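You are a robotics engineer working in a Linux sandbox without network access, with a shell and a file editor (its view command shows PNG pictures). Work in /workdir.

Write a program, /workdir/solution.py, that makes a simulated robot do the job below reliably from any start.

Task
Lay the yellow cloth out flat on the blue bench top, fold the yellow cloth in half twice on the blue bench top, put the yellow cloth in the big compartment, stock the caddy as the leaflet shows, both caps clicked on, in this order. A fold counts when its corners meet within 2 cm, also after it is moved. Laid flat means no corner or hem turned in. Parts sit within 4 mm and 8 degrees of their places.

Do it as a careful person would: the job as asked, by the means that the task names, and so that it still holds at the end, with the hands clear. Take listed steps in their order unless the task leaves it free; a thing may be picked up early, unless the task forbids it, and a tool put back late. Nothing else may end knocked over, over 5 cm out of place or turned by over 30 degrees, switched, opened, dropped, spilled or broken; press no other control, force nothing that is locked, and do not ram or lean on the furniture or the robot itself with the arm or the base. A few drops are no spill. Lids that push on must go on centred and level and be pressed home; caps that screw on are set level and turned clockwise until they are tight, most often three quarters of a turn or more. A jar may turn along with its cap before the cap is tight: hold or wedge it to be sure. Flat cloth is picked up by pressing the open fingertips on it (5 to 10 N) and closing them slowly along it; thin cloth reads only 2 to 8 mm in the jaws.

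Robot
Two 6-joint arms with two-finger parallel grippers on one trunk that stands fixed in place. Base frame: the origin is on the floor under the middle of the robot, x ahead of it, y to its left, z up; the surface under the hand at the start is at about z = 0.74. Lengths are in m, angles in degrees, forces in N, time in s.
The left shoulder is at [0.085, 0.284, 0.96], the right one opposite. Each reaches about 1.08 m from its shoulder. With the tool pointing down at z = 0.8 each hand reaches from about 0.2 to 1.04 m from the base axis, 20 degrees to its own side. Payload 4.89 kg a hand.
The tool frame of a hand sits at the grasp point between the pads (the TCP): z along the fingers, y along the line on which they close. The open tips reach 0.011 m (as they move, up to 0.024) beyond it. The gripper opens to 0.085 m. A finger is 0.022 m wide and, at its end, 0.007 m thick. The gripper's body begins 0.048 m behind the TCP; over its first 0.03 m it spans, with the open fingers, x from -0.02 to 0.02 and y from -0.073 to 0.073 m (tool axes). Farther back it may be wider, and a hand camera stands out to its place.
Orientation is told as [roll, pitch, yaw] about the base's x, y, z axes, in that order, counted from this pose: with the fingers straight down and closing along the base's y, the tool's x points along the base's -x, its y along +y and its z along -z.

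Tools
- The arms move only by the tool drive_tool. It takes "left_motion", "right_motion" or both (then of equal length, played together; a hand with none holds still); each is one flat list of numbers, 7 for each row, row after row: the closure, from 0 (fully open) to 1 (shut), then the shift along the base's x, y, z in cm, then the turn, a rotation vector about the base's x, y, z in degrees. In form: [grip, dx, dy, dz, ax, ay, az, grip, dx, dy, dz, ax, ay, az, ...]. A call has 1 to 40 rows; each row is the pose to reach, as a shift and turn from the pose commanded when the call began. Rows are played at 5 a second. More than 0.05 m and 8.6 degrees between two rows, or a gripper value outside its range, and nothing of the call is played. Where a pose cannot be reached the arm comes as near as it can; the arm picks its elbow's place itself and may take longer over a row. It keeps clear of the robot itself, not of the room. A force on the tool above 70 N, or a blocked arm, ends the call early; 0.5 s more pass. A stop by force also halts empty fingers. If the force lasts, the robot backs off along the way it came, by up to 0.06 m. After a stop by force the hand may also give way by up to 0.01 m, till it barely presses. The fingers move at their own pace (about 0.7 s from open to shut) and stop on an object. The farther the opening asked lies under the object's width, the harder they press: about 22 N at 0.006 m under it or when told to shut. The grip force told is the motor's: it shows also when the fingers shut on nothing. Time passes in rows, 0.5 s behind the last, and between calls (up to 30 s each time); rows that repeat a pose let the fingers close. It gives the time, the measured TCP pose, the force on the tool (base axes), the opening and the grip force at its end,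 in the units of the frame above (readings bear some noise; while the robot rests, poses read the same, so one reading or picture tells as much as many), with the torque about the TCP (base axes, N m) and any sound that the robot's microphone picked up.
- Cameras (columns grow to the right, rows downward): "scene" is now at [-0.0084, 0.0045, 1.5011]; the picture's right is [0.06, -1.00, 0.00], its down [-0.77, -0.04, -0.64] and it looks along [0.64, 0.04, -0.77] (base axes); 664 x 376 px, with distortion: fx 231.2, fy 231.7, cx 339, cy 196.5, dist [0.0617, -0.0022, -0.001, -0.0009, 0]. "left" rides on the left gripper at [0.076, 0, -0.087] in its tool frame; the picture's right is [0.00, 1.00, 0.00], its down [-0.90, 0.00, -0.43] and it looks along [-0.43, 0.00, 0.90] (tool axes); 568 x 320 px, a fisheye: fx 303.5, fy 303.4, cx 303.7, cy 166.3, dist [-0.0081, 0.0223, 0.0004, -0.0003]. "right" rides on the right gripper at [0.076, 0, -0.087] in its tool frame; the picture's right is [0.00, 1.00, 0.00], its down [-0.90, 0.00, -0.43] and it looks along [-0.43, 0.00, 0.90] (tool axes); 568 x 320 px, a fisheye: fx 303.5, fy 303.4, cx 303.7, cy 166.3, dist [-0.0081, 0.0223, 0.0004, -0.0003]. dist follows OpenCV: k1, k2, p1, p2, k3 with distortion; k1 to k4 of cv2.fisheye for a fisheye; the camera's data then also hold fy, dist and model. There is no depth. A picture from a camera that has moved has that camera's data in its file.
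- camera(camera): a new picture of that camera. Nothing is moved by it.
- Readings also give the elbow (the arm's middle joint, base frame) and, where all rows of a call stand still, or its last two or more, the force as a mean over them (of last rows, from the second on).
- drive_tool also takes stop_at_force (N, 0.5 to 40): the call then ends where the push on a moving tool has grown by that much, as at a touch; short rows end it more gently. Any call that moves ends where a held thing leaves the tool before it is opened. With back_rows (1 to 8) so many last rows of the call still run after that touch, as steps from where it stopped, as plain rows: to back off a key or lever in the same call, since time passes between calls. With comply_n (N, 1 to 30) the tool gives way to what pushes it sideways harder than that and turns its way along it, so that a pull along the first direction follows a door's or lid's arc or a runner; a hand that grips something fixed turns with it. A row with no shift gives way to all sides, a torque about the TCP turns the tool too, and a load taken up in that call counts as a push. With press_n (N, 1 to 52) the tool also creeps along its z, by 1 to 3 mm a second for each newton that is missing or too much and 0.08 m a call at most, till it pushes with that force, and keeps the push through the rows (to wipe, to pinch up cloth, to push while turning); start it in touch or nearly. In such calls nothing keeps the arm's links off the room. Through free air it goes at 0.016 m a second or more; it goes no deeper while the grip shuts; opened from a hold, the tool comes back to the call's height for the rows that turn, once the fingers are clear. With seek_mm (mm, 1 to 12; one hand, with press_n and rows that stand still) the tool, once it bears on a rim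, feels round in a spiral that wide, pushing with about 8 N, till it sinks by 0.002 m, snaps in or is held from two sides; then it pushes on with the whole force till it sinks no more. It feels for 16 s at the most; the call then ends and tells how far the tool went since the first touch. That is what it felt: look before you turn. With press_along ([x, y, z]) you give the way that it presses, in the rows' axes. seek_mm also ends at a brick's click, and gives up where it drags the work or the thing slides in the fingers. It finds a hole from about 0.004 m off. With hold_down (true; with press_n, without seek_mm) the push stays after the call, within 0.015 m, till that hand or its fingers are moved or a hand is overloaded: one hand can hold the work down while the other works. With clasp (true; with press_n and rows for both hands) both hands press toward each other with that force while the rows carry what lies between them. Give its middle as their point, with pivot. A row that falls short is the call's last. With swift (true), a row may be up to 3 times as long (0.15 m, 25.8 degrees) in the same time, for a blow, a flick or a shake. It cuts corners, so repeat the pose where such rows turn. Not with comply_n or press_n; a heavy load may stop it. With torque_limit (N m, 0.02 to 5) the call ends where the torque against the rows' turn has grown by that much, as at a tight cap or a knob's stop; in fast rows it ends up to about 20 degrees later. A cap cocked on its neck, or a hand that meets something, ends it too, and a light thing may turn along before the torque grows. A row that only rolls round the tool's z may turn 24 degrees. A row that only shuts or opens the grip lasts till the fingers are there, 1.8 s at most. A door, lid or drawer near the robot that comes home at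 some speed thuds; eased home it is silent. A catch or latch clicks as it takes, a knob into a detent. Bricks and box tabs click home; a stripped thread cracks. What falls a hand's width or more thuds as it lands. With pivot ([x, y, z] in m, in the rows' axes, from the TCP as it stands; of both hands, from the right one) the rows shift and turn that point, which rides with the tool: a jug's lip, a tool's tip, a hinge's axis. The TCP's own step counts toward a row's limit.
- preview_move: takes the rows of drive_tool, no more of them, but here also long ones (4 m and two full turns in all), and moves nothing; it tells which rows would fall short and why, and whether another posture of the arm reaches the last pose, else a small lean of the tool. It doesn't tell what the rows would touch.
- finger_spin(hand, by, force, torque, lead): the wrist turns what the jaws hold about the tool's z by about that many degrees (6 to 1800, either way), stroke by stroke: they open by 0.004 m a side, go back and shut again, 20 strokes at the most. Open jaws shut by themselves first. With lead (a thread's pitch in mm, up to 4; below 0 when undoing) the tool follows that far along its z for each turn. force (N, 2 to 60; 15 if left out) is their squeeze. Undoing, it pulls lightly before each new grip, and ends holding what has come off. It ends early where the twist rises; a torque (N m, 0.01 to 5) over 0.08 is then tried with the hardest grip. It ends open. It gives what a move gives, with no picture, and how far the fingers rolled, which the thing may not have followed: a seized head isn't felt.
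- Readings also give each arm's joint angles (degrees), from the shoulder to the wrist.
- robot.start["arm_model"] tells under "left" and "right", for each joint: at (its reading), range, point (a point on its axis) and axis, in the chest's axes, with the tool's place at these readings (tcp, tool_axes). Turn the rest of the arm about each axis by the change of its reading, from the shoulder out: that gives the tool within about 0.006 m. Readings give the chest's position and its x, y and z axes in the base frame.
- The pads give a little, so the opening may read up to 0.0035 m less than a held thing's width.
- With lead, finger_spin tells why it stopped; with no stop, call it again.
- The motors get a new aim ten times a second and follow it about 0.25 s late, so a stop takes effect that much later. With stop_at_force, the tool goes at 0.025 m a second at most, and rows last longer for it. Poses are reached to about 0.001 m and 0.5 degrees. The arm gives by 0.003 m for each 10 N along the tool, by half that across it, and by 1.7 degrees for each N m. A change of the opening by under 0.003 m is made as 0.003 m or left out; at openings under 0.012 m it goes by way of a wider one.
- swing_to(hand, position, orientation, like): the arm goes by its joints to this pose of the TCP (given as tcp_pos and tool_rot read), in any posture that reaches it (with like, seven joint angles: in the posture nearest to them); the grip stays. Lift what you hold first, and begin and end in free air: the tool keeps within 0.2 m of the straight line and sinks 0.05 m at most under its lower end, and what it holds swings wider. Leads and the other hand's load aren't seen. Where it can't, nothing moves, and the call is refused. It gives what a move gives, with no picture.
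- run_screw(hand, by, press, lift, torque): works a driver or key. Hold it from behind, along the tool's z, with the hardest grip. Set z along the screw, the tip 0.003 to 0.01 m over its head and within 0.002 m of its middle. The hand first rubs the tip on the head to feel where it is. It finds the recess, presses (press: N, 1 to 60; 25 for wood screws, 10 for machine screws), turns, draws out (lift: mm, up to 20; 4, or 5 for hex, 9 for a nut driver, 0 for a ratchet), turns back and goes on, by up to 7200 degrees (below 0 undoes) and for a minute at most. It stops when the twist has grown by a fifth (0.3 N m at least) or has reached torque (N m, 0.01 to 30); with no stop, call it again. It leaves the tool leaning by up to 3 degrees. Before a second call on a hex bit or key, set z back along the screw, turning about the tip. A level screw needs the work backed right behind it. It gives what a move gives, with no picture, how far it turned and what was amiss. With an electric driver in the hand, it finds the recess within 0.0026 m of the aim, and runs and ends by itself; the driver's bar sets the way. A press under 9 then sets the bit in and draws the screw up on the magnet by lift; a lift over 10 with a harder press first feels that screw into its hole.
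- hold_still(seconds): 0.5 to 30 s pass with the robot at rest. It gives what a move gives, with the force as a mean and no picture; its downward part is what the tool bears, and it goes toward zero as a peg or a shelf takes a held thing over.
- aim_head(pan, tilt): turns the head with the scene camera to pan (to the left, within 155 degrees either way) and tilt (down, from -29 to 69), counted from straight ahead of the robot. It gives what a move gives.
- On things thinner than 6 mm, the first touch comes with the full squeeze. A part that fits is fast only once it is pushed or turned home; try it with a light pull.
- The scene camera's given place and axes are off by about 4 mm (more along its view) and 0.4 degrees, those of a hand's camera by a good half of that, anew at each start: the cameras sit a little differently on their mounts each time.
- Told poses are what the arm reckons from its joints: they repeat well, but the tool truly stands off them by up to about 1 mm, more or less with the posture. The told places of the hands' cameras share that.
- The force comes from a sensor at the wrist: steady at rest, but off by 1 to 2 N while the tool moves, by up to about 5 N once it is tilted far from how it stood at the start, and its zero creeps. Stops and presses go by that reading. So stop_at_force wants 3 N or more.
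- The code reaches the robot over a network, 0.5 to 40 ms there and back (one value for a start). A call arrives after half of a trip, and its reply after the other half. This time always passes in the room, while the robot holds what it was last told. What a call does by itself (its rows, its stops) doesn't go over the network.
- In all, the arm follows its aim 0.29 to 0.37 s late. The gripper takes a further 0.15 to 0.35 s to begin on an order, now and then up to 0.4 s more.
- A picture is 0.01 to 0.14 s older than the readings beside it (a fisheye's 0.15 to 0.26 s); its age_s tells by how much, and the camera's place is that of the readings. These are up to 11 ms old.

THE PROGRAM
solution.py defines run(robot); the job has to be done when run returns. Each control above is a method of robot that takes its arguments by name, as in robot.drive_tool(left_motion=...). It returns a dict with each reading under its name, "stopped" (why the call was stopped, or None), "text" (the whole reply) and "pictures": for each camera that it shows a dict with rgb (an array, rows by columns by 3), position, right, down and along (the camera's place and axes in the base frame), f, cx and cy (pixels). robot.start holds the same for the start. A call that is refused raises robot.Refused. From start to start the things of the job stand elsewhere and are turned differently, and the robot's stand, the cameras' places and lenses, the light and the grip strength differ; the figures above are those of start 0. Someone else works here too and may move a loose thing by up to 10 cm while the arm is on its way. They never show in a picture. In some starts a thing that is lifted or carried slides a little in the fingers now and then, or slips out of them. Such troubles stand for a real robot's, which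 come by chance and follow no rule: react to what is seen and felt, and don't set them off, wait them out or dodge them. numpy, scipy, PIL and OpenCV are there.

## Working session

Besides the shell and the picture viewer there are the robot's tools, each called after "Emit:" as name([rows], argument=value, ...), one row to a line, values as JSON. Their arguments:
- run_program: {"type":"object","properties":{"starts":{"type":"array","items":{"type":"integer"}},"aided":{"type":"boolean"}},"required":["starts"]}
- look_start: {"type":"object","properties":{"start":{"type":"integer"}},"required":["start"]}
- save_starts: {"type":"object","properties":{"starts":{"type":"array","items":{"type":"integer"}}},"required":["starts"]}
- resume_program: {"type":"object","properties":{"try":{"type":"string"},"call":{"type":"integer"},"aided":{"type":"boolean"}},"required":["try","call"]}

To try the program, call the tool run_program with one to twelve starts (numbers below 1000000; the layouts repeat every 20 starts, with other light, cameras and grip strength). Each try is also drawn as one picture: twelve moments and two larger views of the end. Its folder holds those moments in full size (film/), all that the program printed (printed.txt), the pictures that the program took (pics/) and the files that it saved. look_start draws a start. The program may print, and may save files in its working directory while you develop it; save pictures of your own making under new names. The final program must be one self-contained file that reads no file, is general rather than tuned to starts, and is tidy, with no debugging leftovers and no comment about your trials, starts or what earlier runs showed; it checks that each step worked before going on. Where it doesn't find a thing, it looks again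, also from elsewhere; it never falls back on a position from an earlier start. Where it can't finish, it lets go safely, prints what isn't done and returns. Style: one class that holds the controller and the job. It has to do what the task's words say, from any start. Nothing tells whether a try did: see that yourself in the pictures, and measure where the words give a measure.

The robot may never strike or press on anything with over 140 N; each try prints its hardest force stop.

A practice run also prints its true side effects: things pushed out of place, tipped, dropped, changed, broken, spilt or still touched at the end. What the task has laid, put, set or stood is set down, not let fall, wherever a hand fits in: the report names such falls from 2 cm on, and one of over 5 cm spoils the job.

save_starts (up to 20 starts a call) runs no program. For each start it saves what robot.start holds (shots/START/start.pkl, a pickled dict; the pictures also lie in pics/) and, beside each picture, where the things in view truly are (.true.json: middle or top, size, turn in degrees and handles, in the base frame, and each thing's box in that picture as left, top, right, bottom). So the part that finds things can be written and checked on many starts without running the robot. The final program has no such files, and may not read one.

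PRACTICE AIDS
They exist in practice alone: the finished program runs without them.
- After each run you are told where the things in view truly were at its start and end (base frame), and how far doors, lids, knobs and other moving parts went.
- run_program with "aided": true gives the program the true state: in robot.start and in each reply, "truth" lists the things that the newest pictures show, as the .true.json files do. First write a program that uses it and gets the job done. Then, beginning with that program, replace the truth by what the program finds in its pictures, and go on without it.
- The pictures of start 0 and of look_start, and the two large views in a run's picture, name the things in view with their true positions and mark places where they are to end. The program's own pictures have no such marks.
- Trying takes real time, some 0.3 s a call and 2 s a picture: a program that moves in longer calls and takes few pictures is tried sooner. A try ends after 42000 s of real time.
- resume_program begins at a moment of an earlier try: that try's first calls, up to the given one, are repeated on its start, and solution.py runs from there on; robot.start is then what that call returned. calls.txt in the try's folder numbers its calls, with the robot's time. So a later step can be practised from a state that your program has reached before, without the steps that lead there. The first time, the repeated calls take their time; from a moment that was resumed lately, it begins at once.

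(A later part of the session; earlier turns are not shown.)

```bash
cd /workdir; cat src/00_head.py src/10_geom.py src/40_motion.py
```

```text
"""Lay out, fold and stow the yellow cloth, then stock the cleaning caddy."""
import itertools
import math
from types import SimpleNamespace

import cv2
import numpy as np
from scipy import ndimage, optimize
from scipy.spatial.transform import Rotation

HANDS = ("left", "right")
SIDE = {"left": 1, "right": -1}
UP = np.array([0.0, 0.0, 1.0])
BENCH_Z = 0.74

# The robot.
ARM_BASE = {"left": np.array([0.06, 0.42, 0.96]), "right": np.array([0.06, -0.42, 0.96])}
ARM_LENGTH, WRIST_ASIDE, WRIST_LINK, TOOL_LENGTH = 0.817, 0.134, 0.1, 0.242
FULL_OPENING = 0.085
TIP = 0.024                                      # shut fingertips beyond the TCP
CAMERA_AT = np.array([-0.076, 0.0, 0.087])       # from the TCP of a hand that points down
CAMERA_TILT = 25.4

# The cloth.
CLOTH = 0.295
LAYS = 16                                        # tries at laying it flat

# Ways of laying the held cloth down: how far the fingertips are before their goal, how high, and how they lean back.
LAY_BY_POINTS = ((0.38, 0.32, 0), (0.38, 0.294, 0), (0.282, 0.27, 0), (0.13, 0.122, 0), (0.015, 0.015, 0), (0, 0.009, 0))
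LAY_BY_HEM = ((0.315, 0.295, 0), (0.315, 0.269, 0), (0.257, 0.245, 0), (0.119, 0.111, 0), (0.015, 0.015, 0), (0, 0.005, 0))
LAY_BY_ONE_POINT = ((0.42, 0.43, 0), (0.39, 0.38, 0), (0.18, 0.17, 0), (0, 0.009, 0))
LAY_OVER_EDGE = ((0.265, 0.165, 10), (0.265, 0.04, 30), (0.21, 0.018, 30), (0.03, 0.013, 0), (0, 0.009, 0))
LAY_OVER_RIM = ((0.165, 0.19, 0), (0.165, 0.132, 0), (0.118, 0.12, 0), (0.083, 0.097, 0), (0.06, 0.064, 0), (0.04, 0.033, 0),
                (0.015, 0.014, 0), (0, 0.009, 0))

# The caddy. Its own axes run from its middle toward the insert, and to the left of that.
CADDY_HALF, CADDY_RIM, CADDY_FLOOR = (0.16, 0.1), 0.773, 0.748
INSERT_AT, INSERT_HALF, INSERT_TOP = (0.0975, 0.0), (0.0565, 0.094), 0.77
COMPARTMENT_AT = (-0.059, 0.0)
HOLES = {"dust puffer": (0.128, 0.06, 0.01512), "spray bottle": (0.072, 0.06, 0.01714),
         "swab tube": (0.128, 0.0, 0.01212), "key brush": (0.072, 0.0, 0.01212), "gel pot": (0.1, -0.062, 0.02507)}
TRAY_HALF, TRAY_RIM, TRAY_FLOOR = (0.18, 0.045), 0.752, 0.744


# Colours as the logarithms of red over green, blue over green and brightness (the insert has 180): means, spreads.
COLOURS = {
    "red": ((1.25, -0.04, 5.1), (0.35, 0.15, 0.6)), "black": ((0.0, 0.0, 3.75), (0.2, 0.12, 0.35)),
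    "blue": ((-0.42, 0.57, 4.9), (0.17, 0.13, 0.7)), "sky": ((-0.42, 0.22, 5.05), (0.25, 0.15, 0.45)),
    "white": ((0.0, -0.01, 5.5), (0.08, 0.08, 0.45)), "purple": ((0.42, 0.66, 4.9), (0.18, 0.2, 0.7)),
    "orange": ((0.47, -0.86, 5.5), (0.15, 0.25, 0.5)), "green": ((-0.28, -0.21, 4.25), (0.16, 0.16, 0.4)),
    "brown": ((0.13, -0.085, 4.4), (0.06, 0.06, 0.3)), "steel": ((0.0, -0.02, 4.5), (0.12, 0.1, 0.5)),
}


def round_part(profile, rims, bands, mark, grip, squeeze=6, lean=0):
    """A turned part, in mm: (height, radius) pairs, its sharp rims, where its colours end, its most telling spot,
    the height at which it is held with how far the fingers reach past that, and how they squeeze and lean."""
    heights, radii = np.array(profile, float).T / 1000
    return SimpleNamespace(
        heights=heights, radii=radii, height=heights[-1], rims=np.array(rims) / 1000, bands=bands,
        mark=mark / 1000, colour=next(name for top, name in bands if top >= mark),
        grip=grip[0] / 1000, depth=grip[1] / 1000, width=2 * np.interp(grip[0] / 1000, heights, radii),
        squeeze=squeeze / 1000, lean=lean)


# In the leaflet's order.
PARTS = {
    "dust puffer": round_part(
        [(0, 14), (25, 14), (32, 17.7), (40, 21), (50, 22.5), (60, 21), (68, 16.7), (74, 10.5), (77, 5.5), (82, 5), (112, 2)],
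        [0], [(77, "red"), (112, "black")], mark=50, grip=(50, 14), squeeze=10, lean=28),
    "spray bottle": round_part(
        [(0, 16), (70, 16), (75, 14.3), (78, 11.5), (81, 11.5), (81.1, 9), (89, 9), (89.1, 6), (100, 6)],
        [0], [(78, "sky"), (100, "white")], mark=88, grip=(54, 10)),
    "spray cap": round_part([(0, 11), (24, 11)], [0, 24], [(24, "blue")], mark=15, grip=(18, 11)),
    "swab tube": round_part([(0, 11), (70, 11), (70.1, 9.7), (79, 9.7)], [0], [(79, "white")], mark=72, grip=(52, 10)),
    "key brush": round_part(
        [(0, 10.7), (48, 10.7), (49, 10), (60, 10), (76, 13), (81, 11.5), (83, 8)],
        [0], [(48, "green"), (59, "steel"), (83, "brown")], mark=74, grip=(42, 11)),
    "tube cap": round_part([(0, 12), (16, 12)], [0, 16], [(16, "purple")], mark=11, grip=(11, 7)),
    "gel pot": round_part(
        [(0, 24), (30, 24), (30.1, 25), (44, 25)], [0, 30.1, 44], [(30, "steel"), (44, "orange")], mark=40, grip=(36, 7)),
}
CAP_SEATS = {"spray cap": ("spray bottle", 0.081), "tube cap": ("swab tube", 0.071)}


# ---------------------------------------------------------------- geometry

def unit(v):
    v = np.asarray(v, float)
    return v / (np.linalg.norm(v, axis=-1, keepdims=True) + 1e-12)


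def dist(a, b):
    return float(np.linalg.norm(np.asarray(a, float) - b))


def xyz(xy, z):
    return np.array([xy[0], xy[1], z], float)


def heading(v):
    return math.degrees(math.atan2(v[1], v[0]))


def way(degrees):
    return np.array([math.cos(math.radians(degrees)), math.sin(math.radians(degrees))])


def across(v):
    """The plane vector v turned a quarter to the left."""
    return np.array([-v[1], v[0]])


def wrap(degrees, period=360.0):
    return (degrees + period / 2) % period - period / 2


def placed(frame, local):
    """Points given in a frame (x, y, yaw), in the base's axes."""
    local = np.asarray(local, float)
    return frame[:2] + local[..., :1] * way(frame[2]) + local[..., 1:2] * way(frame[2] + 90)


def seen_from(frame, points):
    """Points of the base's plane in a frame's own axes."""
    return (np.asarray(points)[..., :2] - frame[:2]) @ np.array([way(frame[2]), way(frame[2] + 90)]).T


def yawed(degrees):
    return Rotation.from_euler("z", degrees, degrees=True)


def pitched(degrees):
    return Rotation.from_euler("y", degrees, degrees=True)


def yaw_of(rot):
    return wrap(heading(rot.apply([0, 1, 0])) - 90)


def rectangle(half, step=0.004):
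    """Points round a rectangle about the origin."""
    corners = np.array([(1, 1), (-1, 1), (-1, -1), (1, -1), (1, 1)]) * half
    return np.vstack([np.linspace(a, b, round(dist(a, b) / step), endpoint=False) for a, b in zip(corners, corners[1:])])


def at_height(points, z):
    return np.insert(np.asarray(points, float), 2, z, -1)


def leaned(rot, toward, degrees):
    """rot, tipped so that the fingers point by so many degrees toward a direction in the plane."""
    axis = np.cross(-UP, xyz(unit(toward[:2]), 0))
    return Rotation.from_rotvec(axis * degrees, degrees=True) * rot


def closure(opening):
    return float(np.clip(1 - opening / FULL_OPENING, 0, 1))


def tip_reach(opening):
    """How far the fingertips reach beyond the TCP; they swing on an arc as they open."""
    return 0.0245 - 0.057 + math.sqrt(0.057 ** 2 - (opening / 2 - 0.0055) ** 2)


def hand_boxes(opening):
    """Boxes (low corner, high corner) that cover a hand that points down, from its TCP."""
    half, tip = opening / 2, -tip_reach(opening)
    boxes = [(0.011, half + 0.008, 0.0, 0.005), (0.011, half + 0.016, 0.005, 0.035), (0.02, half + 0.028, 0.035, 0.048),
             (0.02, min(half + 0.045, 0.073), 0.048, 0.062), (0.02, 0.073, 0.062, 0.098), (0.045, 0.073, 0.098, 0.13),
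             (0.05, 0.05, 0.13, 0.33)]
    camera = (-0.105, -0.03, 0.061), (-0.04, 0.03, 0.125)
    return np.array([((-x, -y, tip + low), (x, y, tip + high)) for x, y, low, high in boxes] + [camera])


def hand_points(pos, rot, opening, count=2):
    shares = np.array(list(itertools.product(np.linspace(0, 1, count), repeat=3)))
    return pos + rot.apply(np.vstack([low + shares * (high - low) for low, high in hand_boxes(opening)]))


def hand_clearance(points, pos, rot, opening):
    """How far a hand keeps from some points."""
    local, boxes = rot.inv().apply(points - pos)[:, None], hand_boxes(opening)
    return float(np.linalg.norm(np.maximum(np.maximum(boxes[:, 0] - local, local - boxes[:, 1]), 0), axis=-1).min())


def arm_heading(hand, wrist):
    """The direction of the plane in which the arm stands when its wrist is at this place."""
    wrist = wrist - ARM_BASE[hand]
    aside = math.asin(WRIST_ASIDE / max(np.hypot(*wrist[:2]), WRIST_ASIDE))
    return heading(wrist) + SIDE[hand] * math.degrees(aside)


def arm_slack(hand, pos, rot):
    """How far the arm is from being stretched out, or from meeting the body, with the tool at this pose."""
    fingers = rot.apply(-UP)
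    wrist = pos - TOOL_LENGTH * fingers
    normal = xyz(way(arm_heading(hand, wrist) + 90), 0)
    joint = wrist + SIDE[hand] * WRIST_ASIDE * normal - WRIST_LINK * unit(np.cross(fingers, normal))
    return min(ARM_LENGTH - dist(joint, ARM_BASE[hand]), dist(wrist[:2], ARM_BASE[hand][:2]) - 0.29 + 0.22 * (pos[2] - 0.78))


def within_reach(hand, pos, rot, toward=None, slack=0.015):
    """rot, leaned away from the arm's base (or toward a direction) or back as little as the reach needs."""
    if toward is None:
        toward = pos - ARM_BASE[hand] if dist(pos[:2], ARM_BASE[hand][:2]) > 0.55 else way(180)
    best = -np.inf, rot
    for degrees in range(0, 60, 2):
        turn = leaned(rot, toward, degrees)
        best = max(best, (arm_slack(hand, pos, turn), turn), key=lambda choice: choice[0])
        if best[0] >= slack:
            break
    return best[1]


def tips_at(hand, tip, rot):
    """The pose that has the shut fingertips at a place, leaning as far as the reach needs."""
    rot = within_reach(hand, tip + TIP * rot.apply(UP), rot, slack=0.02)
    return tip + TIP * rot.apply(UP), rot


# ---------------------------------------------------------------- cameras

def finger_shadow(view, pos, rot, opening):
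    """The pixels that a hand's own fingers hide."""
    shadow = np.zeros(view.rgb.shape[:2], np.uint8)
    half, tip = opening / 2, -tip_reach(opening)
    pieces = ([(0.011, half, half + 0.0075, tip), (0.011, half, half + 0.012, tip + 0.036)],
              [(0.013, half + 0.002, half + 0.022, tip + 0.035), (0.018, half, half + 0.04, tip + 0.06)])
    for side, piece in itertools.product((1, -1), pieces):
        points = [(x, side * y, z) for wide, *ys, z in piece for x in (-wide, wide) for y in ys]
        cv2.fillConvexPoly(shadow, cv2.convexHull(np.int32(project(view, pos + rot.apply(points)).round())), 1)
    return grown(shadow, 2)


def make_view(picture):
    u, _, vt = np.linalg.svd(np.array([picture["right"], picture["down"], picture["along"]], float))
    return SimpleNamespace(
        rgb=np.asarray(picture["rgb"], np.float32), origin=np.array(picture["position"], float),
        axes=u @ vt, focal=np.array([picture["f"], picture.get("fy", picture["f"])], float),
        centre=np.array([picture["cx"], picture["cy"]], float),
        dist=np.r_[np.array(picture.get("dist", []), float), np.zeros(5)][:5],
        fisheye=picture.get("model") == "fisheye", valid=np.ones(np.shape(picture["rgb"])[:2], np.float32))


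def project(view, points):
    x, y, z = np.moveaxis((np.asarray(points, float) - view.origin) @ view.axes.T, -1, 0)
    k = view.dist
    if view.fisheye:
        r = np.hypot(x, y) + 1e-12
        angle = np.arctan2(r, z)
        scale = angle * np.polyval([k[3], k[2], k[1], k[0], 1], angle ** 2) / r
        u, v = x * scale, y * scale
    else:
        x, y = x / np.maximum(z, 1e-3), y / np.maximum(z, 1e-3)
        r2 = np.minimum(x * x + y * y, 9.0)
        scale = np.polyval([k[4], k[1], k[0], 1], r2)
        u = x * scale + 2 * k[2] * x * y + k[3] * (r2 + 2 * x * x)
        v = y * scale + 2 * k[3] * x * y + k[2] * (r2 + 2 * y * y)
    return np.stack([u, v], -1) * view.focal + view.centre


def trimmed(view, trim):
    """The view with its camera shifted and turned a little, in the camera's own axes."""
    return SimpleNamespace(**{**vars(view), "origin": view.origin + trim[:3] @ view.axes,
                              "axes": Rotation.from_rotvec(trim[3:]).as_matrix() @ view.axes})


def read_picture(image, uv, outside=0.0):
    """The values of a picture, or of a map of its size, at a row or a table of pixels."""
    values = cv2.remap(image, np.float32(uv).reshape(-1, uv.shape[-2], 2), None, cv2.INTER_LINEAR, borderValue=outside)
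    return values.reshape(uv.shape[:-1] + image.shape[2:])


def make_grid(centre, half, step):
    """A map of a level plane: rows run along x, columns along y."""
    half = np.broadcast_to(np.asarray(half, float), 2)
    shape = tuple(int(n) for n in np.round(2 * half / step))
    corner = np.asarray(centre[:2], float) - half + step / 2
    return SimpleNamespace(corner=corner, step=step, shape=shape,
                           xy=corner + step * np.moveaxis(np.indices(shape), 0, -1))


def read_map(grid, image, xy, outside=0.0):
    cells = (np.asarray(xy, float) - grid.corner) / grid.step
    values = ndimage.map_coordinates(np.asarray(image, np.float32), cells.reshape(-1, 2).T, order=1, cval=outside)
    return values.reshape(cells.shape[:-1])


def from_above(view, grid, z=BENCH_Z):
    """The picture redrawn on a level plane; black where the camera doesn't see it."""
    return read_picture(view.rgb, project(view, at_height(grid.xy, z)))


def blobs(mask, least=1):
    """The connected parts of a mask, largest first."""
    labels, count = ndimage.label(mask)
    sizes = np.bincount(labels.ravel(), minlength=count + 1)[1:]
    return [labels == k + 1 for k in np.argsort(-sizes) if sizes[k] >= least]


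def disc(radius):
    radius = int(round(radius))
    return cv2.getStructuringElement(cv2.MORPH_ELLIPSE, (2 * radius + 1, 2 * radius + 1))


def grown(mask, radius):
    return cv2.dilate(mask.astype(np.uint8), disc(radius)) > 0


def shrunk(mask, radius):
    return cv2.erode(mask.astype(np.uint8), disc(radius)) > 0


class CaddyJob:
    """The controller of both arms and the job that they do."""

    def __init__(self, robot):
        self.robot = robot
        self.reading = robot.start
        self.pos, self.rot = {}, {}
        self.grip = {hand: closure(self.gap(hand)) if self.gap(hand) > 0.01 else 1.0 for hand in HANDS}
        for hand in HANDS:
            self.adopt_measured_pose(hand)
        self.clicks = 0
        self.trim = {hand: np.zeros(6) for hand in HANDS}
        self.white = None
        self.caddy = self.tray = None
        self.parts, self.stocked = {}, set()
        self.free_grid = make_grid((0.7, 0.0), (0.55, 0.8), 0.004)
        self.free = np.zeros(self.free_grid.shape, bool)
        self.zone = self.bench_edge = self.cloth_at = None
        self.laid_toward = np.zeros(2)

    # ------------------------------------------------------------ readings

    def gap(self, hand):
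        return self.reading[hand + "_finger_gap"]

    def force(self, hand):
        return np.array(self.reading[hand + "_wrist_force"], float)

    def measured(self, hand):
        return (np.array(self.reading[hand + "_tcp_pos"], float),
                Rotation.from_euler("xyz", self.reading[hand + "_tool_rot"], degrees=True))

    def adopt_measured_pose(self, hand):
        """Take the commanded pose from the readings, allowing for how the arm gives under a push."""
        pos, self.rot[hand] = self.measured(hand)
        force, fingers = self.force(hand), self.rot[hand].apply(-UP)
        give = 0.00015 * (force + fingers * (force @ fingers))
        self.pos[hand] = pos - give if np.linalg.norm(force) > 2.5 else pos

    def look(self, camera):
        view = make_view(self.robot.camera(camera=camera)["pictures"][camera])
        if camera in HANDS:
            view = trimmed(view, self.trim[camera])
            view.valid = np.float32(~finger_shadow(view, *self.measured(camera), self.gap(camera)))
        if self.zone is None:
            top = cv2.GaussianBlur(from_above(view, self.free_grid), (0, 0), 0.6)
            self.free |= is_bench(top) | grown(cloth_mask(top, self.free_grid.step), 2)
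        return view

    # ------------------------------------------------------------ moving

    def drive(self, rows, **options):
        """Play rows of (closure, position, rotation) for one or both hands; tells if all were played."""
        count = max(map(len, rows.values()))
        for first in range(0, count, 40):
            motions = {}
            for hand, poses in rows.items():
                poses = (poses + poses[-1:] * count)[first:min(first + 40, count)]
                motions[hand + "_motion"] = [
                    float(number) for grip, pos, rot in poses
                    for number in (grip, *(100 * (pos - self.pos[hand])),
                                   *(rot * self.rot[hand].inv()).as_rotvec(degrees=True))]
                self.grip[hand], self.pos[hand], self.rot[hand] = poses[-1]
            self.reading = self.robot.drive_tool(**motions, **options)
            self.clicks += any(sound in str(self.reading.get("heard")) for sound in ("snap", "click"))
            cut_short = bool(self.reading["stopped"])
            for hand in rows:
                pos, rot = self.measured(hand)
                off, turned = dist(pos, self.pos[hand]), math.degrees((rot * self.rot[hand].inv()).magnitude())
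                loaded = np.linalg.norm(self.force(hand)) > 2.5
                cut_short |= "press_n" not in options and (off > 0.008 + 0.01 * loaded or turned > 4)
                cut_short |= "approached as far as" in self.reading["text"]
                if cut_short or "press_n" in options or (not loaded and (off > 0.0015 or turned > 0.8)):
                    self.adopt_measured_pose(hand)
            if cut_short:
                for hand in rows:
                    self.adopt_measured_pose(hand)
                return False
        return True

    def rows_through(self, stations, step=0.04):
        """Rows that lead the hands together through stations, each {hand: (position, rotation, closure)}."""
        now = {hand: (self.pos[hand], self.rot[hand], self.grip[hand]) for hand in set().union(*stations)}
        rows = {hand: [] for hand in now}
        for station in stations:
            goal = {hand: tuple(old if new is None else new
                                for old, new in itertools.zip_longest(now[hand], station.get(hand, ())))
                    for hand in now}
            turn = {hand: (goal[hand][1] * now[hand][1].inv()).as_rotvec(degrees=True) for hand in now}
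            count = max(math.ceil(max(dist(goal[hand][0], now[hand][0]) / step, np.linalg.norm(turn[hand]) / 8, 0.5))
                        for hand in now)
            for hand, share in itertools.product(now, np.arange(1, count + 1) / count):
                rows[hand].append((goal[hand][2], now[hand][0] + share * (goal[hand][0] - now[hand][0]),
                                   Rotation.from_rotvec(share * turn[hand], degrees=True) * now[hand][1]))
            now = goal
        return rows

    def follow(self, *stations, step=0.04, **options):
        """Lead the hands through stations; tells if they got to the last one."""
        return self.drive(self.rows_through(stations, step), **options)

    def move(self, hand, pos=None, rot=None, grip=None, **options):
        return self.follow({hand: (pos, rot, grip)}, **options)

    def press(self, hands, force, rows, **options):
        """Push straight down with a force for so many rows."""
        return self.drive({hand: [(self.grip[hand], self.pos[hand], self.rot[hand])] * rows for hand in hands},
                          press_n=force, press_along=[0, 0, -1], **options)

    def route(self, goals, height):
        """Stations that take the hands up to a safe height, across and down to {hand: (position, rotation, closure)}."""
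        stations = [{} for _ in range(4)]
        for hand, (pos, rot, *grip) in goals.items():
            ends = [(xyz(p, max(p[2], height)), r) for p, r in ((self.pos[hand], self.rot[hand]), (pos, rot))]
            yaws = [wrap(yaw_of(r) - arm_heading(hand, p)) + arm_heading(hand, p) for p, r in ends]
            leans = [(yawed(-yaw) * r).as_rotvec() for yaw, (_, r) in zip(yaws, ends)]
            for station, share in zip(stations, np.linspace(0, 1, 4)):
                place, yaw, lean = ((1 - share) * a + share * b for a, b in ((ends[0][0], ends[1][0]), yaws, leans))
                turn = within_reach(hand, place, yawed(yaw) * Rotation.from_rotvec(lean))
                station[hand] = (place, turn, *grip) if share else (place, turn)
        return stations + [goals, goals]

    def draw_back(self, hand, height):
        """Bring a hand a little toward its own shoulder, away from the other one and from the end of its reach."""
        home = xyz(ARM_BASE[hand][:2] + [0.4, 0.0], max(self.pos[hand][2], height))
        self.move(hand, self.pos[hand] + 0.02 * UP + 0.02 * unit(home - self.pos[hand]))
        self.move(hand, xyz(self.pos[hand], home[2]))
        self.move(hand, self.pos[hand] + min(0.15, dist(home, self.pos[hand])) * unit(home - self.pos[hand]))

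    def travel(self, goals, height):
        """Take the hands to their goals over a safe height; where they are held up, draw back and try again."""
        if self.follow(*self.route(goals, height)):
            return True
        for hand in HANDS:
            self.draw_back(hand, height)
        return all(self.follow(*self.route({hand: goal}, height)) for hand, goal in goals.items())
```

```bash
cd /workdir; cat src/50_cloth.py
```

```text
    # ------------------------------------------------------------ looking at the cloth

    def spot_cloth(self, view):
        """The cloth's middle and breadth, roughly, in one picture."""
        mask = cloth_mask(from_above(view, self.free_grid, BENCH_Z + 0.005), self.free_grid.step)
        if mask.sum() * self.free_grid.step ** 2 < 0.003:
            return None
        points = self.free_grid.xy[mask]
        return (points.min(0) + points.max(0)) / 2, float(np.ptp(points, axis=0).max())

    def search_cloth(self):
        """Look for the cloth with the head, then with each hand."""
        self.travel({hand: (xyz((0.42, 0.55 * SIDE[hand]), 1.05), yawed(0), 0.0) for hand in HANDS}, 0.95)
        found = self.spot_cloth(self.look("scene"))
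        for hand, x in itertools.product(HANDS[::-1], (0.45, 0.7)):
            found = found or self.spot_cloth(self.view_from(hand, np.array([x, 0.25 * SIDE[hand]]), 0.4))
        return found

    def view_cloth(self, aside):
        """A picture from straight above, a little to one side, with the left hand out of the way."""
        centre, breadth = self.cloth_at
        height = float(np.clip(1.6 * breadth, 0.33, 0.5))
        rot = leaned(yawed(-90), way(90), CAMERA_TILT)
        pos = xyz(centre + height * np.array([aside, -0.21]), BENCH_Z + height) - rot.apply(CAMERA_AT)
        goals = {"right": (pos, within_reach("right", pos, rot), 0.0)}
        if self.pos["left"][1] < centre[1] + 0.35:
            goals["left"] = np.array([0.45, centre[1] + 0.45, 1.05]), yawed(0), 0.0
        self.travel(goals, 0.9)
        return self.look("right")

    def survey_cloth(self):
        """The cloth as two pictures show it; looks again from elsewhere if it isn't where it was left."""
        for _ in range(4):
            self.cloth_at = self.cloth_at or self.search_cloth()
            if self.cloth_at is None:
                return None
            first, (centre, breadth) = self.view_cloth(-0.16), self.cloth_at
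            self.cloth_at = self.spot_cloth(first)
            if self.cloth_at and abs(self.cloth_at[0][1] - centre[1]) + (self.cloth_at[1] - breadth) / 2 < 0.045:
                cloth = see_cloth([first, self.view_cloth(0.16)], self.cloth_at[0])
                if cloth:
                    return cloth
        return None

    def choose_zone(self):
        """The middle of a free piece of bench, near the robot, to lay the cloth on."""
        grid = self.free_grid
        self.free = ndimage.binary_closing(self.free, iterations=3)
        for pose in self.parts.values():
            self.free &= np.linalg.norm(grid.xy - pose[0][:2], axis=-1) > 0.04
        overhung = self.free | np.roll(self.free, -round(0.03 / grid.step), 0)
        margin = ndimage.distance_transform_cdt(np.pad(overhung, 1))[1:-1, 1:-1] * grid.step - CLOTH / 2
        worth = np.minimum(margin, 0.085) - 0.25 * np.linalg.norm(grid.xy, axis=-1)
        best = np.unravel_index(np.argmax(worth), grid.shape)
        self.zone = grid.xy[best]
        self.bench_edge = grid.xy[np.flatnonzero(~self.free[:best[0], best[1]]).max(initial=0), best[1], 0]
        return margin[best] > 0

    # ------------------------------------------------------------ handling the cloth

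    def tip_of(self, hand):
        return self.pos[hand] - TIP * self.rot[hand].apply(UP)

    def has_cloth(self, hand):
        return self.grip[hand] == 1.0 and self.gap(hand) > 0.0007

    def pinch_turns(self, grasps, turn=0.0):
        """For {hand: (spot, closing direction, opening)}, rotations that keep the hands clear, also after a turn."""
        obstacles, choices = self.obstacles(), {}
        for hand, (spot, closing, opening) in grasps.items():
            tip, choices[hand] = xyz(spot, self.floor_at(spot) + 0.004), []
            near = obstacles[np.linalg.norm(obstacles[:, :2] - spot, axis=1) < 0.25]
            for flip, pitch in itertools.product((-90, 90), (0, -10, 10, -20, 20)):
                upright = yawed(heading(closing) + flip) * pitched(pitch)
                pos, rot = tips_at(hand, tip, upright)
                wrist = wrap(heading(closing) + flip - arm_heading(hand, pos))
                cost = abs(pitch) / 40 + math.degrees((rot * upright.inv()).magnitude()) / 8 + abs(wrist) / 1000
                if max(abs(wrist), abs(wrist + turn)) < 150 and (
                        len(near) == 0 or hand_clearance(near, pos, rot, opening) > 0.006):
                    choices[hand].append((cost, pos, rot, opening))
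        best = (3.0, None)
        for chosen in itertools.product(*choices.values()):
            cost = sum(choice[0] for choice in chosen)
            if len(chosen) == 2 and cost < best[0]:
                room = min(hand_clearance(hand_points(*a[1:], 4), *b[1:]) for a, b in (chosen, chosen[::-1]))
                cost += 40 * max(0.05 - room, 0) + 3 * (room < 0.015)
            if cost < best[0]:
                best = cost, {hand: choice[2] for hand, choice in zip(grasps, chosen)}
        return best[1]

    def pinch(self, grasps, rots, force=7, unmoved=None, gather=0.0):
        """Press the open hands on the cloth, slide them together by a length and shut them.

        With a survey given, the hands shut only if the cloth still lies as surveyed."""
        middle = np.mean([spot for spot, _, _ in grasps.values()], 0)
        slides = {hand: xyz(gather * unit(middle - spot), 0) for hand, (spot, _, _) in grasps.items()}

        def station(hands, up, opening=True):
            tips = {hand: xyz(grasps[hand][0], self.floor_at(grasps[hand][0]) + up) for hand in hands}
            return {hand: (tips[hand] + TIP * rots[hand].apply(UP), rots[hand], closure(grasps[hand][2]) if opening else None)
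                    for hand in hands}

        if not self.travel(station(grasps, 0.05), 0.9):
            return False
        empty = list(grasps)
        for attempt in range(2):
            self.follow(station(empty, 0.015), step=0.02)
            if not self.follow(station(empty, 0.004), step=0.005):
                break
            if unmoved and not attempt and any(has_moved(unmoved, self.look(hand), grasps[hand][0]) for hand in empty):
                break
            shares = (0, 0, 0, 0.5, 1, 1) if gather and not attempt else (0, 0)
            self.drive({hand: [(self.grip[hand], self.pos[hand] + share * slides[hand], self.rot[hand]) for share in shares]
                        + [(1.0, self.pos[hand] + shares[-1] * slides[hand], self.rot[hand])] * 2 for hand in empty},
                       press_n=force + 2 * attempt, press_along=[0, 0, -1])
            self.follow({hand: (self.pos[hand] + 0.025 * UP,) for hand in empty}, step=0.012)
            empty = [hand for hand in grasps if not self.has_cloth(hand)]
            if not empty:
                return True
            self.follow(station(empty, 0.025))
        self.follow(station(grasps, 0.01, opening=False), step=0.012)
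        self.let_go(grasps)
        return False

    def let_go(self, hands, opening=0.04):
        """Open the hands and lift them clear; cloth that is still held up is first brought down on the free bench."""
        tips = {hand: self.tip_of(hand) for hand in hands}
        if any(self.has_cloth(hand) and (tip[2] > BENCH_Z + 0.04 or tip[0] < self.bench_edge + 0.03) for hand, tip in tips.items()):
            shift = xyz(self.zone - np.mean(list(tips.values()), 0)[:2], 0)
            self.carry(*({hand: tips_at(hand, xyz(tip + share * shift, max(tip[2], 0.9)), self.rot[hand])
                          for hand, tip in tips.items()} for share in (0, 1)))
            self.carry({hand: tips_at(hand, xyz(self.tip_of(hand), BENCH_Z + 0.015), self.rot[hand]) for hand in hands})
        self.follow({hand: (None, None, closure(opening)) for hand in hands})
        self.follow({hand: (self.pos[hand] + 0.06 * UP,) for hand in hands}, step=0.02)

    def carry(self, *stations, step=0.03):
        """Follow stations with the cloth; if a hand loses it on the way, go on with the other."""
        for station in [None] + [stations[-1]] * 2:
            if self.follow(*(stations if station is None else [station]), step=step):
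                return True
            if max(np.linalg.norm(self.force(hand)) for hand in stations[0]) > 15:
                break
        return False

    def swing_cloth(self, middle, line, height):
        """Lift the held cloth and take both hands, as one, to a middle, with the left toward a heading."""
        tips, rots = {hand: self.tip_of(hand) for hand in HANDS}, dict(self.rot)
        start = (tips["left"] + tips["right"]) / 2
        turn = wrap(line - heading(tips["left"] - tips["right"]))
        stations = []
        for share in np.linspace(0, 1, 5):
            z = min(height, start[2] + 0.13 + 1.5 * share * (height - start[2]))
            centre, rot = xyz(start + share * (xyz(middle, 0) - start), z), yawed(share * turn)
            stations.append({hand: tips_at(hand, centre + xyz(rot.apply(tips[hand] - start), 0), rot * rots[hand])
                             for hand in HANDS})
        return self.carry(*stations), {hand: yawed(turn) * rots[hand] for hand in HANDS}

    def pull_taut(self):
        """Draw the hands apart till the cloth between them is straight."""
        line = unit(self.tip_of("left") - self.tip_of("right"))
        more = line * (0.37 - dist(self.tip_of("left"), self.tip_of("right"))) / 2
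        self.follow({hand: (self.pos[hand] + SIDE[hand] * more,) for hand in HANDS}, step=0.0013, stop_at_force=3)
        tension = max((self.force("right") - self.force("left")) @ line / 2, 0)
        self.follow({hand: (self.pos[hand] - SIDE[hand] * line * (0.001 + 0.0005 * tension),) for hand in HANDS})

    def lay_down(self, ends, rots, forward, path, floor=BENCH_Z):
        """Lower the hanging cloth while drawing it forward, so that it trails flat behind the hands."""
        stations = [{hand: tips_at(hand, xyz(end - back * forward, floor + up), leaned(rots[hand], -forward, lean))
                     for hand, end in ends.items()} for back, up, lean in path]
        return self.carry(stations[0]) and self.carry(*stations[1:], step=0.02 if path[0][1] > 0.25 else 0.012)

    def pair_ends(self, middle, line):
        half = way(line) * dist(self.tip_of("left")[:2], self.tip_of("right")[:2]) / 2
        return {hand: middle + SIDE[hand] * half for hand in HANDS}

    # ------------------------------------------------------------ laying the cloth flat

    def point_grasp(self, cloth, corner):
        """A pinch across a pointed place, as near its tip as both fingers find cloth."""
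        closing = across(corner.inward)
        for depth in np.arange(0.016, 0.045, 0.002):
            spot = corner.at + depth * corner.inward
            if read_map(cloth.grid, cloth.mask, [spot + 0.024 * closing, spot - 0.024 * closing]).min() > 0.5:
                return spot, closing, 0.045
        return corner.at + 0.028 * corner.inward, closing, 0.06

    def choose_pair(self, cloth, tried):
        """Two places to hold for spreading the cloth: grasps, rotations, which way to lay it, and if it is a whole hem."""
        pairs = []
        for a, b in itertools.permutations(cloth.corners, 2):
            apart, hem, line = dist(a.at, b.at), runs_along(cloth, a.at, b.at), unit(a.at - b.at)
            if apart > 0.14 and line @ [-0.18, 1] > 0:
                inward = across(line) * np.sign(across(line) @ (cloth.centre - a.at))
                worth = (a.odds + 0.06) * (b.odds + 0.06) * (1 + 2 * hem ** 2)
                worth *= 0.15 + math.exp(-((CLOTH - apart) / 0.05) ** 2) if cloth.spread > 0.6 else min(apart, 0.24)
                worth *= (0.05 if apart > 1.05 * CLOTH else 1) * (1 + 0.3 * line[1])
                worth *= 1 + 4 * hem * max(inward @ self.laid_toward, 0)
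                worth *= 0.4 ** sum(dist(corner.at, spot) < 0.03 for corner in (a, b) for spot in tried)
                whole = hem > 0.9 and abs(apart / CLOTH - 0.98) < 0.05 and min(a.odds, b.odds) > 0.15
                pairs.append((worth, a, b, line, inward, whole))
        for _, a, b, line, inward, whole in sorted(pairs, key=lambda pair: -pair[0])[:8]:
            grasps = {hand: (corner.at - SIDE[hand] * 0.014 * line + 0.015 * inward, inward, 0.04) if whole
                      else self.point_grasp(cloth, corner) for hand, corner in zip(HANDS, (a, b))}
            on_bench = read_map(self.free_grid, self.free, [spot for spot, _, _ in grasps.values()]).min() > 0.5
            rots = on_bench and self.pinch_turns(grasps, wrap(90 - heading(line)))
            if rots:
                return grasps, rots, way(0 if across(line) @ inward > 0 else 180), whole
        return None

    def iron_hem(self, forward):
        """Stroke out the hem that the hands have just let go of."""
        starts = {hand: xyz(self.tip_of(hand)[:2] + 0.008 * forward, BENCH_Z) for hand in HANDS}
        rots = dict(self.rot)
        self.follow(*({hand: (*tips_at(hand, starts[hand] + up * UP, rots[hand]), 1.0) for hand in HANDS}
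                      for up in (0.04, 0.03, 0.004)), step=0.012)
        stroke = {hand: xyz(forward + [0, 0.1 * SIDE[hand]], 0) for hand in HANDS}
        self.drive({hand: [(1.0, self.pos[hand] + length * stroke[hand], self.rot[hand])
                           for length in (0, 0, 0, 0, 0.01, 0.02, 0.03, 0.042)] for hand in HANDS},
                   press_n=4, press_along=[0, 0, -1])
        self.follow({hand: (self.pos[hand] + 0.06 * UP,) for hand in HANDS}, step=0.02)

    def spread_out(self, forward, whole):
        """Hang the pinched cloth between the hands and lay it on the free piece of bench, the held hem leading."""
        path = LAY_BY_HEM if whole else LAY_BY_POINTS
        back, up, _ = path[0]
        end = self.zone + forward * (CLOTH / 2 - 0.035)
        end[0] += max(max(0.29, self.bench_edge + 0.03 * (not whole) - 0.02) - (end - back * forward)[0], 0)
        lifted, rots = self.swing_cloth(end - back * forward, 90, BENCH_Z + up)
        if lifted and not whole and all(map(self.has_cloth, HANDS)):
            self.pull_taut()
        laid = lifted and self.lay_down(self.pair_ends(end, 90), rots, forward, path)
        self.let_go(HANDS, 0.045)
        if laid and whole:
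            self.iron_hem(forward)
        self.cloth_at, self.laid_toward = (end - forward * (CLOTH / 2 - 0.035), CLOTH + 0.03), forward

    def shake_out(self, cloth, tried):
        """Lift the cloth by one place with one hand and draw it out on the free piece of bench."""
        corners = sorted(cloth.corners, key=lambda corner: sum(dist(corner.at, spot) < 0.04 for spot in tried) - corner.odds)
        for corner in corners:
            hand = "right" if corner.at[1] < self.zone[1] + 0.3 else "left"
            grasps = {hand: self.point_grasp(cloth, corner)}
            rots = self.pinch_turns(grasps)
            if rots:
                break
        else:
            return
        tried.append(corner.at)
        if self.pinch(grasps, rots):
            self.carry({hand: tips_at(hand, xyz(self.tip_of(hand), BENCH_Z + 0.46), rots[hand])})
            self.lay_down({hand: self.zone - [0.13, 0]}, rots, way(180), LAY_BY_ONE_POINT)
            self.let_go([hand])
            self.cloth_at, self.laid_toward = (self.zone + [0.05, 0], 0.4), np.zeros(2)
            tried.clear()

    def lay_flat(self):
        """Spread the cloth again and again till it lies flat; gives its survey."""
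        tried, widest, stalls, ironed = [], 0.0, 0, 0
        for _ in range(LAYS):
            cloth = self.survey_cloth()
            if cloth is None or (self.zone is None and not self.choose_zone()):
                return None
            if unevenness(cloth) < 0.85 + 0.2 * max(ironed, 1):
                return cloth
            stalls = 0 if cloth.spread > min(widest + 0.06, 0.65) else stalls + 1
            widest = max(widest, cloth.spread)
            plan = self.choose_pair(cloth, tried) if stalls < 3 else None
            if plan is None:
                self.shake_out(cloth, tried)
                widest, stalls = 0.0, 0
            elif self.pinch(*plan[:2], gather=0.0 if plan[3] else 0.012):
                self.spread_out(*plan[2:])
                ironed += plan[3]
                tried.clear()
            else:
                tried += [spot for spot, _, _ in plan[0].values()]
        return None

    # ------------------------------------------------------------ folding and stowing the cloth

    def fold(self, cloth, side, insets, opening, force, bias):
        """Lift the cloth by the middles of a side (left hand) and the one opposite, and draw it on over the bench's edge."""
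        corners = np.roll(cloth.quad.corners, -side, 0)
        middles = corners[:2].mean(0), corners[2:].mean(0)
        line = unit(middles[0] - middles[1])
        ahead, grasps = -across(line), {}
        for hand, middle, inset in zip(HANDS, middles, insets):
            out, aside = seen_from(np.r_[middle, heading(SIDE[hand] * line)], cloth.edge).T
            hem = np.median(out[(np.abs(aside) < 0.025) & (np.abs(out) < 0.03)])
            grasps[hand] = middle + SIDE[hand] * line * (hem - inset) - bias * ahead, ahead, opening
        rots = self.pinch_turns(grasps, wrap(90 - heading(line)))
        if not rots or not self.pinch(grasps, rots, force, unmoved=cloth):
            return False
        end = np.array([self.bench_edge + 0.21, self.zone[1]])
        lifted, rots = self.swing_cloth(end - [0.1, 0], 90, BENCH_Z + 0.165)
        laid = lifted and all(map(self.has_cloth, HANDS)) and self.lay_down(self.pair_ends(end, 90), rots, way(0), LAY_OVER_EDGE)
        self.let_go(HANDS, 0.03)
        self.cloth_at = end - [0.06, 0], CLOTH
        return laid

    def fold_once(self, cloth):
        sides = np.roll(cloth.quad.corners, -1, 0) - cloth.quad.corners
        return self.fold(cloth, np.argmin(sides[:, 0]), (0.015, 0.015), 0.045, 7, 0.002)

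    def fold_again(self, cloth):
        sides = np.roll(cloth.quad.corners, -1, 0) - cloth.quad.corners
        return self.fold(cloth, np.argmax(sides[:, 1]), (0.015, 0.021), 0.06, 10, 0.0)

    def stow(self, cloth):
        """Take the folded cloth by its last crease and lay it into the big compartment."""
        corners = cloth.quad.corners
        crease = np.argmax((np.roll(corners, -1, 0) - corners)[:, 1] / cloth.quad.sides)
        right, left = corners[crease], corners[(crease + 1) % 4]
        line, grasps = unit(left - right), {}
        for hand, corner in zip(HANDS, (left, right)):
            spot = corner - SIDE[hand] * 0.017 * line
            out, aside = seen_from(np.r_[spot, heading(line) - 90], cloth.edge).T
            grasps[hand] = spot - across(line) * (out[np.abs(aside) < 0.011].max() - 0.016), across(line), 0.044
        forward = self.far_side()
        rots = self.pinch_turns(grasps, wrap(heading(forward) + 90 - heading(line)))
        if not rots or not self.pinch(grasps, rots, 9, unmoved=cloth):
            return False
        end, line = placed(self.caddy, COMPARTMENT_AT) + 0.06 * forward, heading(forward) + 90
        lifted, rots = self.swing_cloth(cloth.centre, line, 1.03)
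        if not (lifted and all(map(self.has_cloth, HANDS))):
            end, forward = self.zone, way(line - 90)
        ends = self.pair_ends(end, line)
        rots["right"] = within_reach("right", xyz(ends["right"], 0.85), rots["right"], way(line))
        self.carry({hand: tips_at(hand, xyz(ends[hand] - LAY_OVER_RIM[0][0] * forward, 1.03), rots[hand]) for hand in HANDS})
        laid = self.lay_down(ends, rots, forward, LAY_OVER_RIM, CADDY_FLOOR)
        self.let_go(HANDS, 0.022)
        self.cloth_at = end - 0.06 * forward, 0.2
        return laid
```

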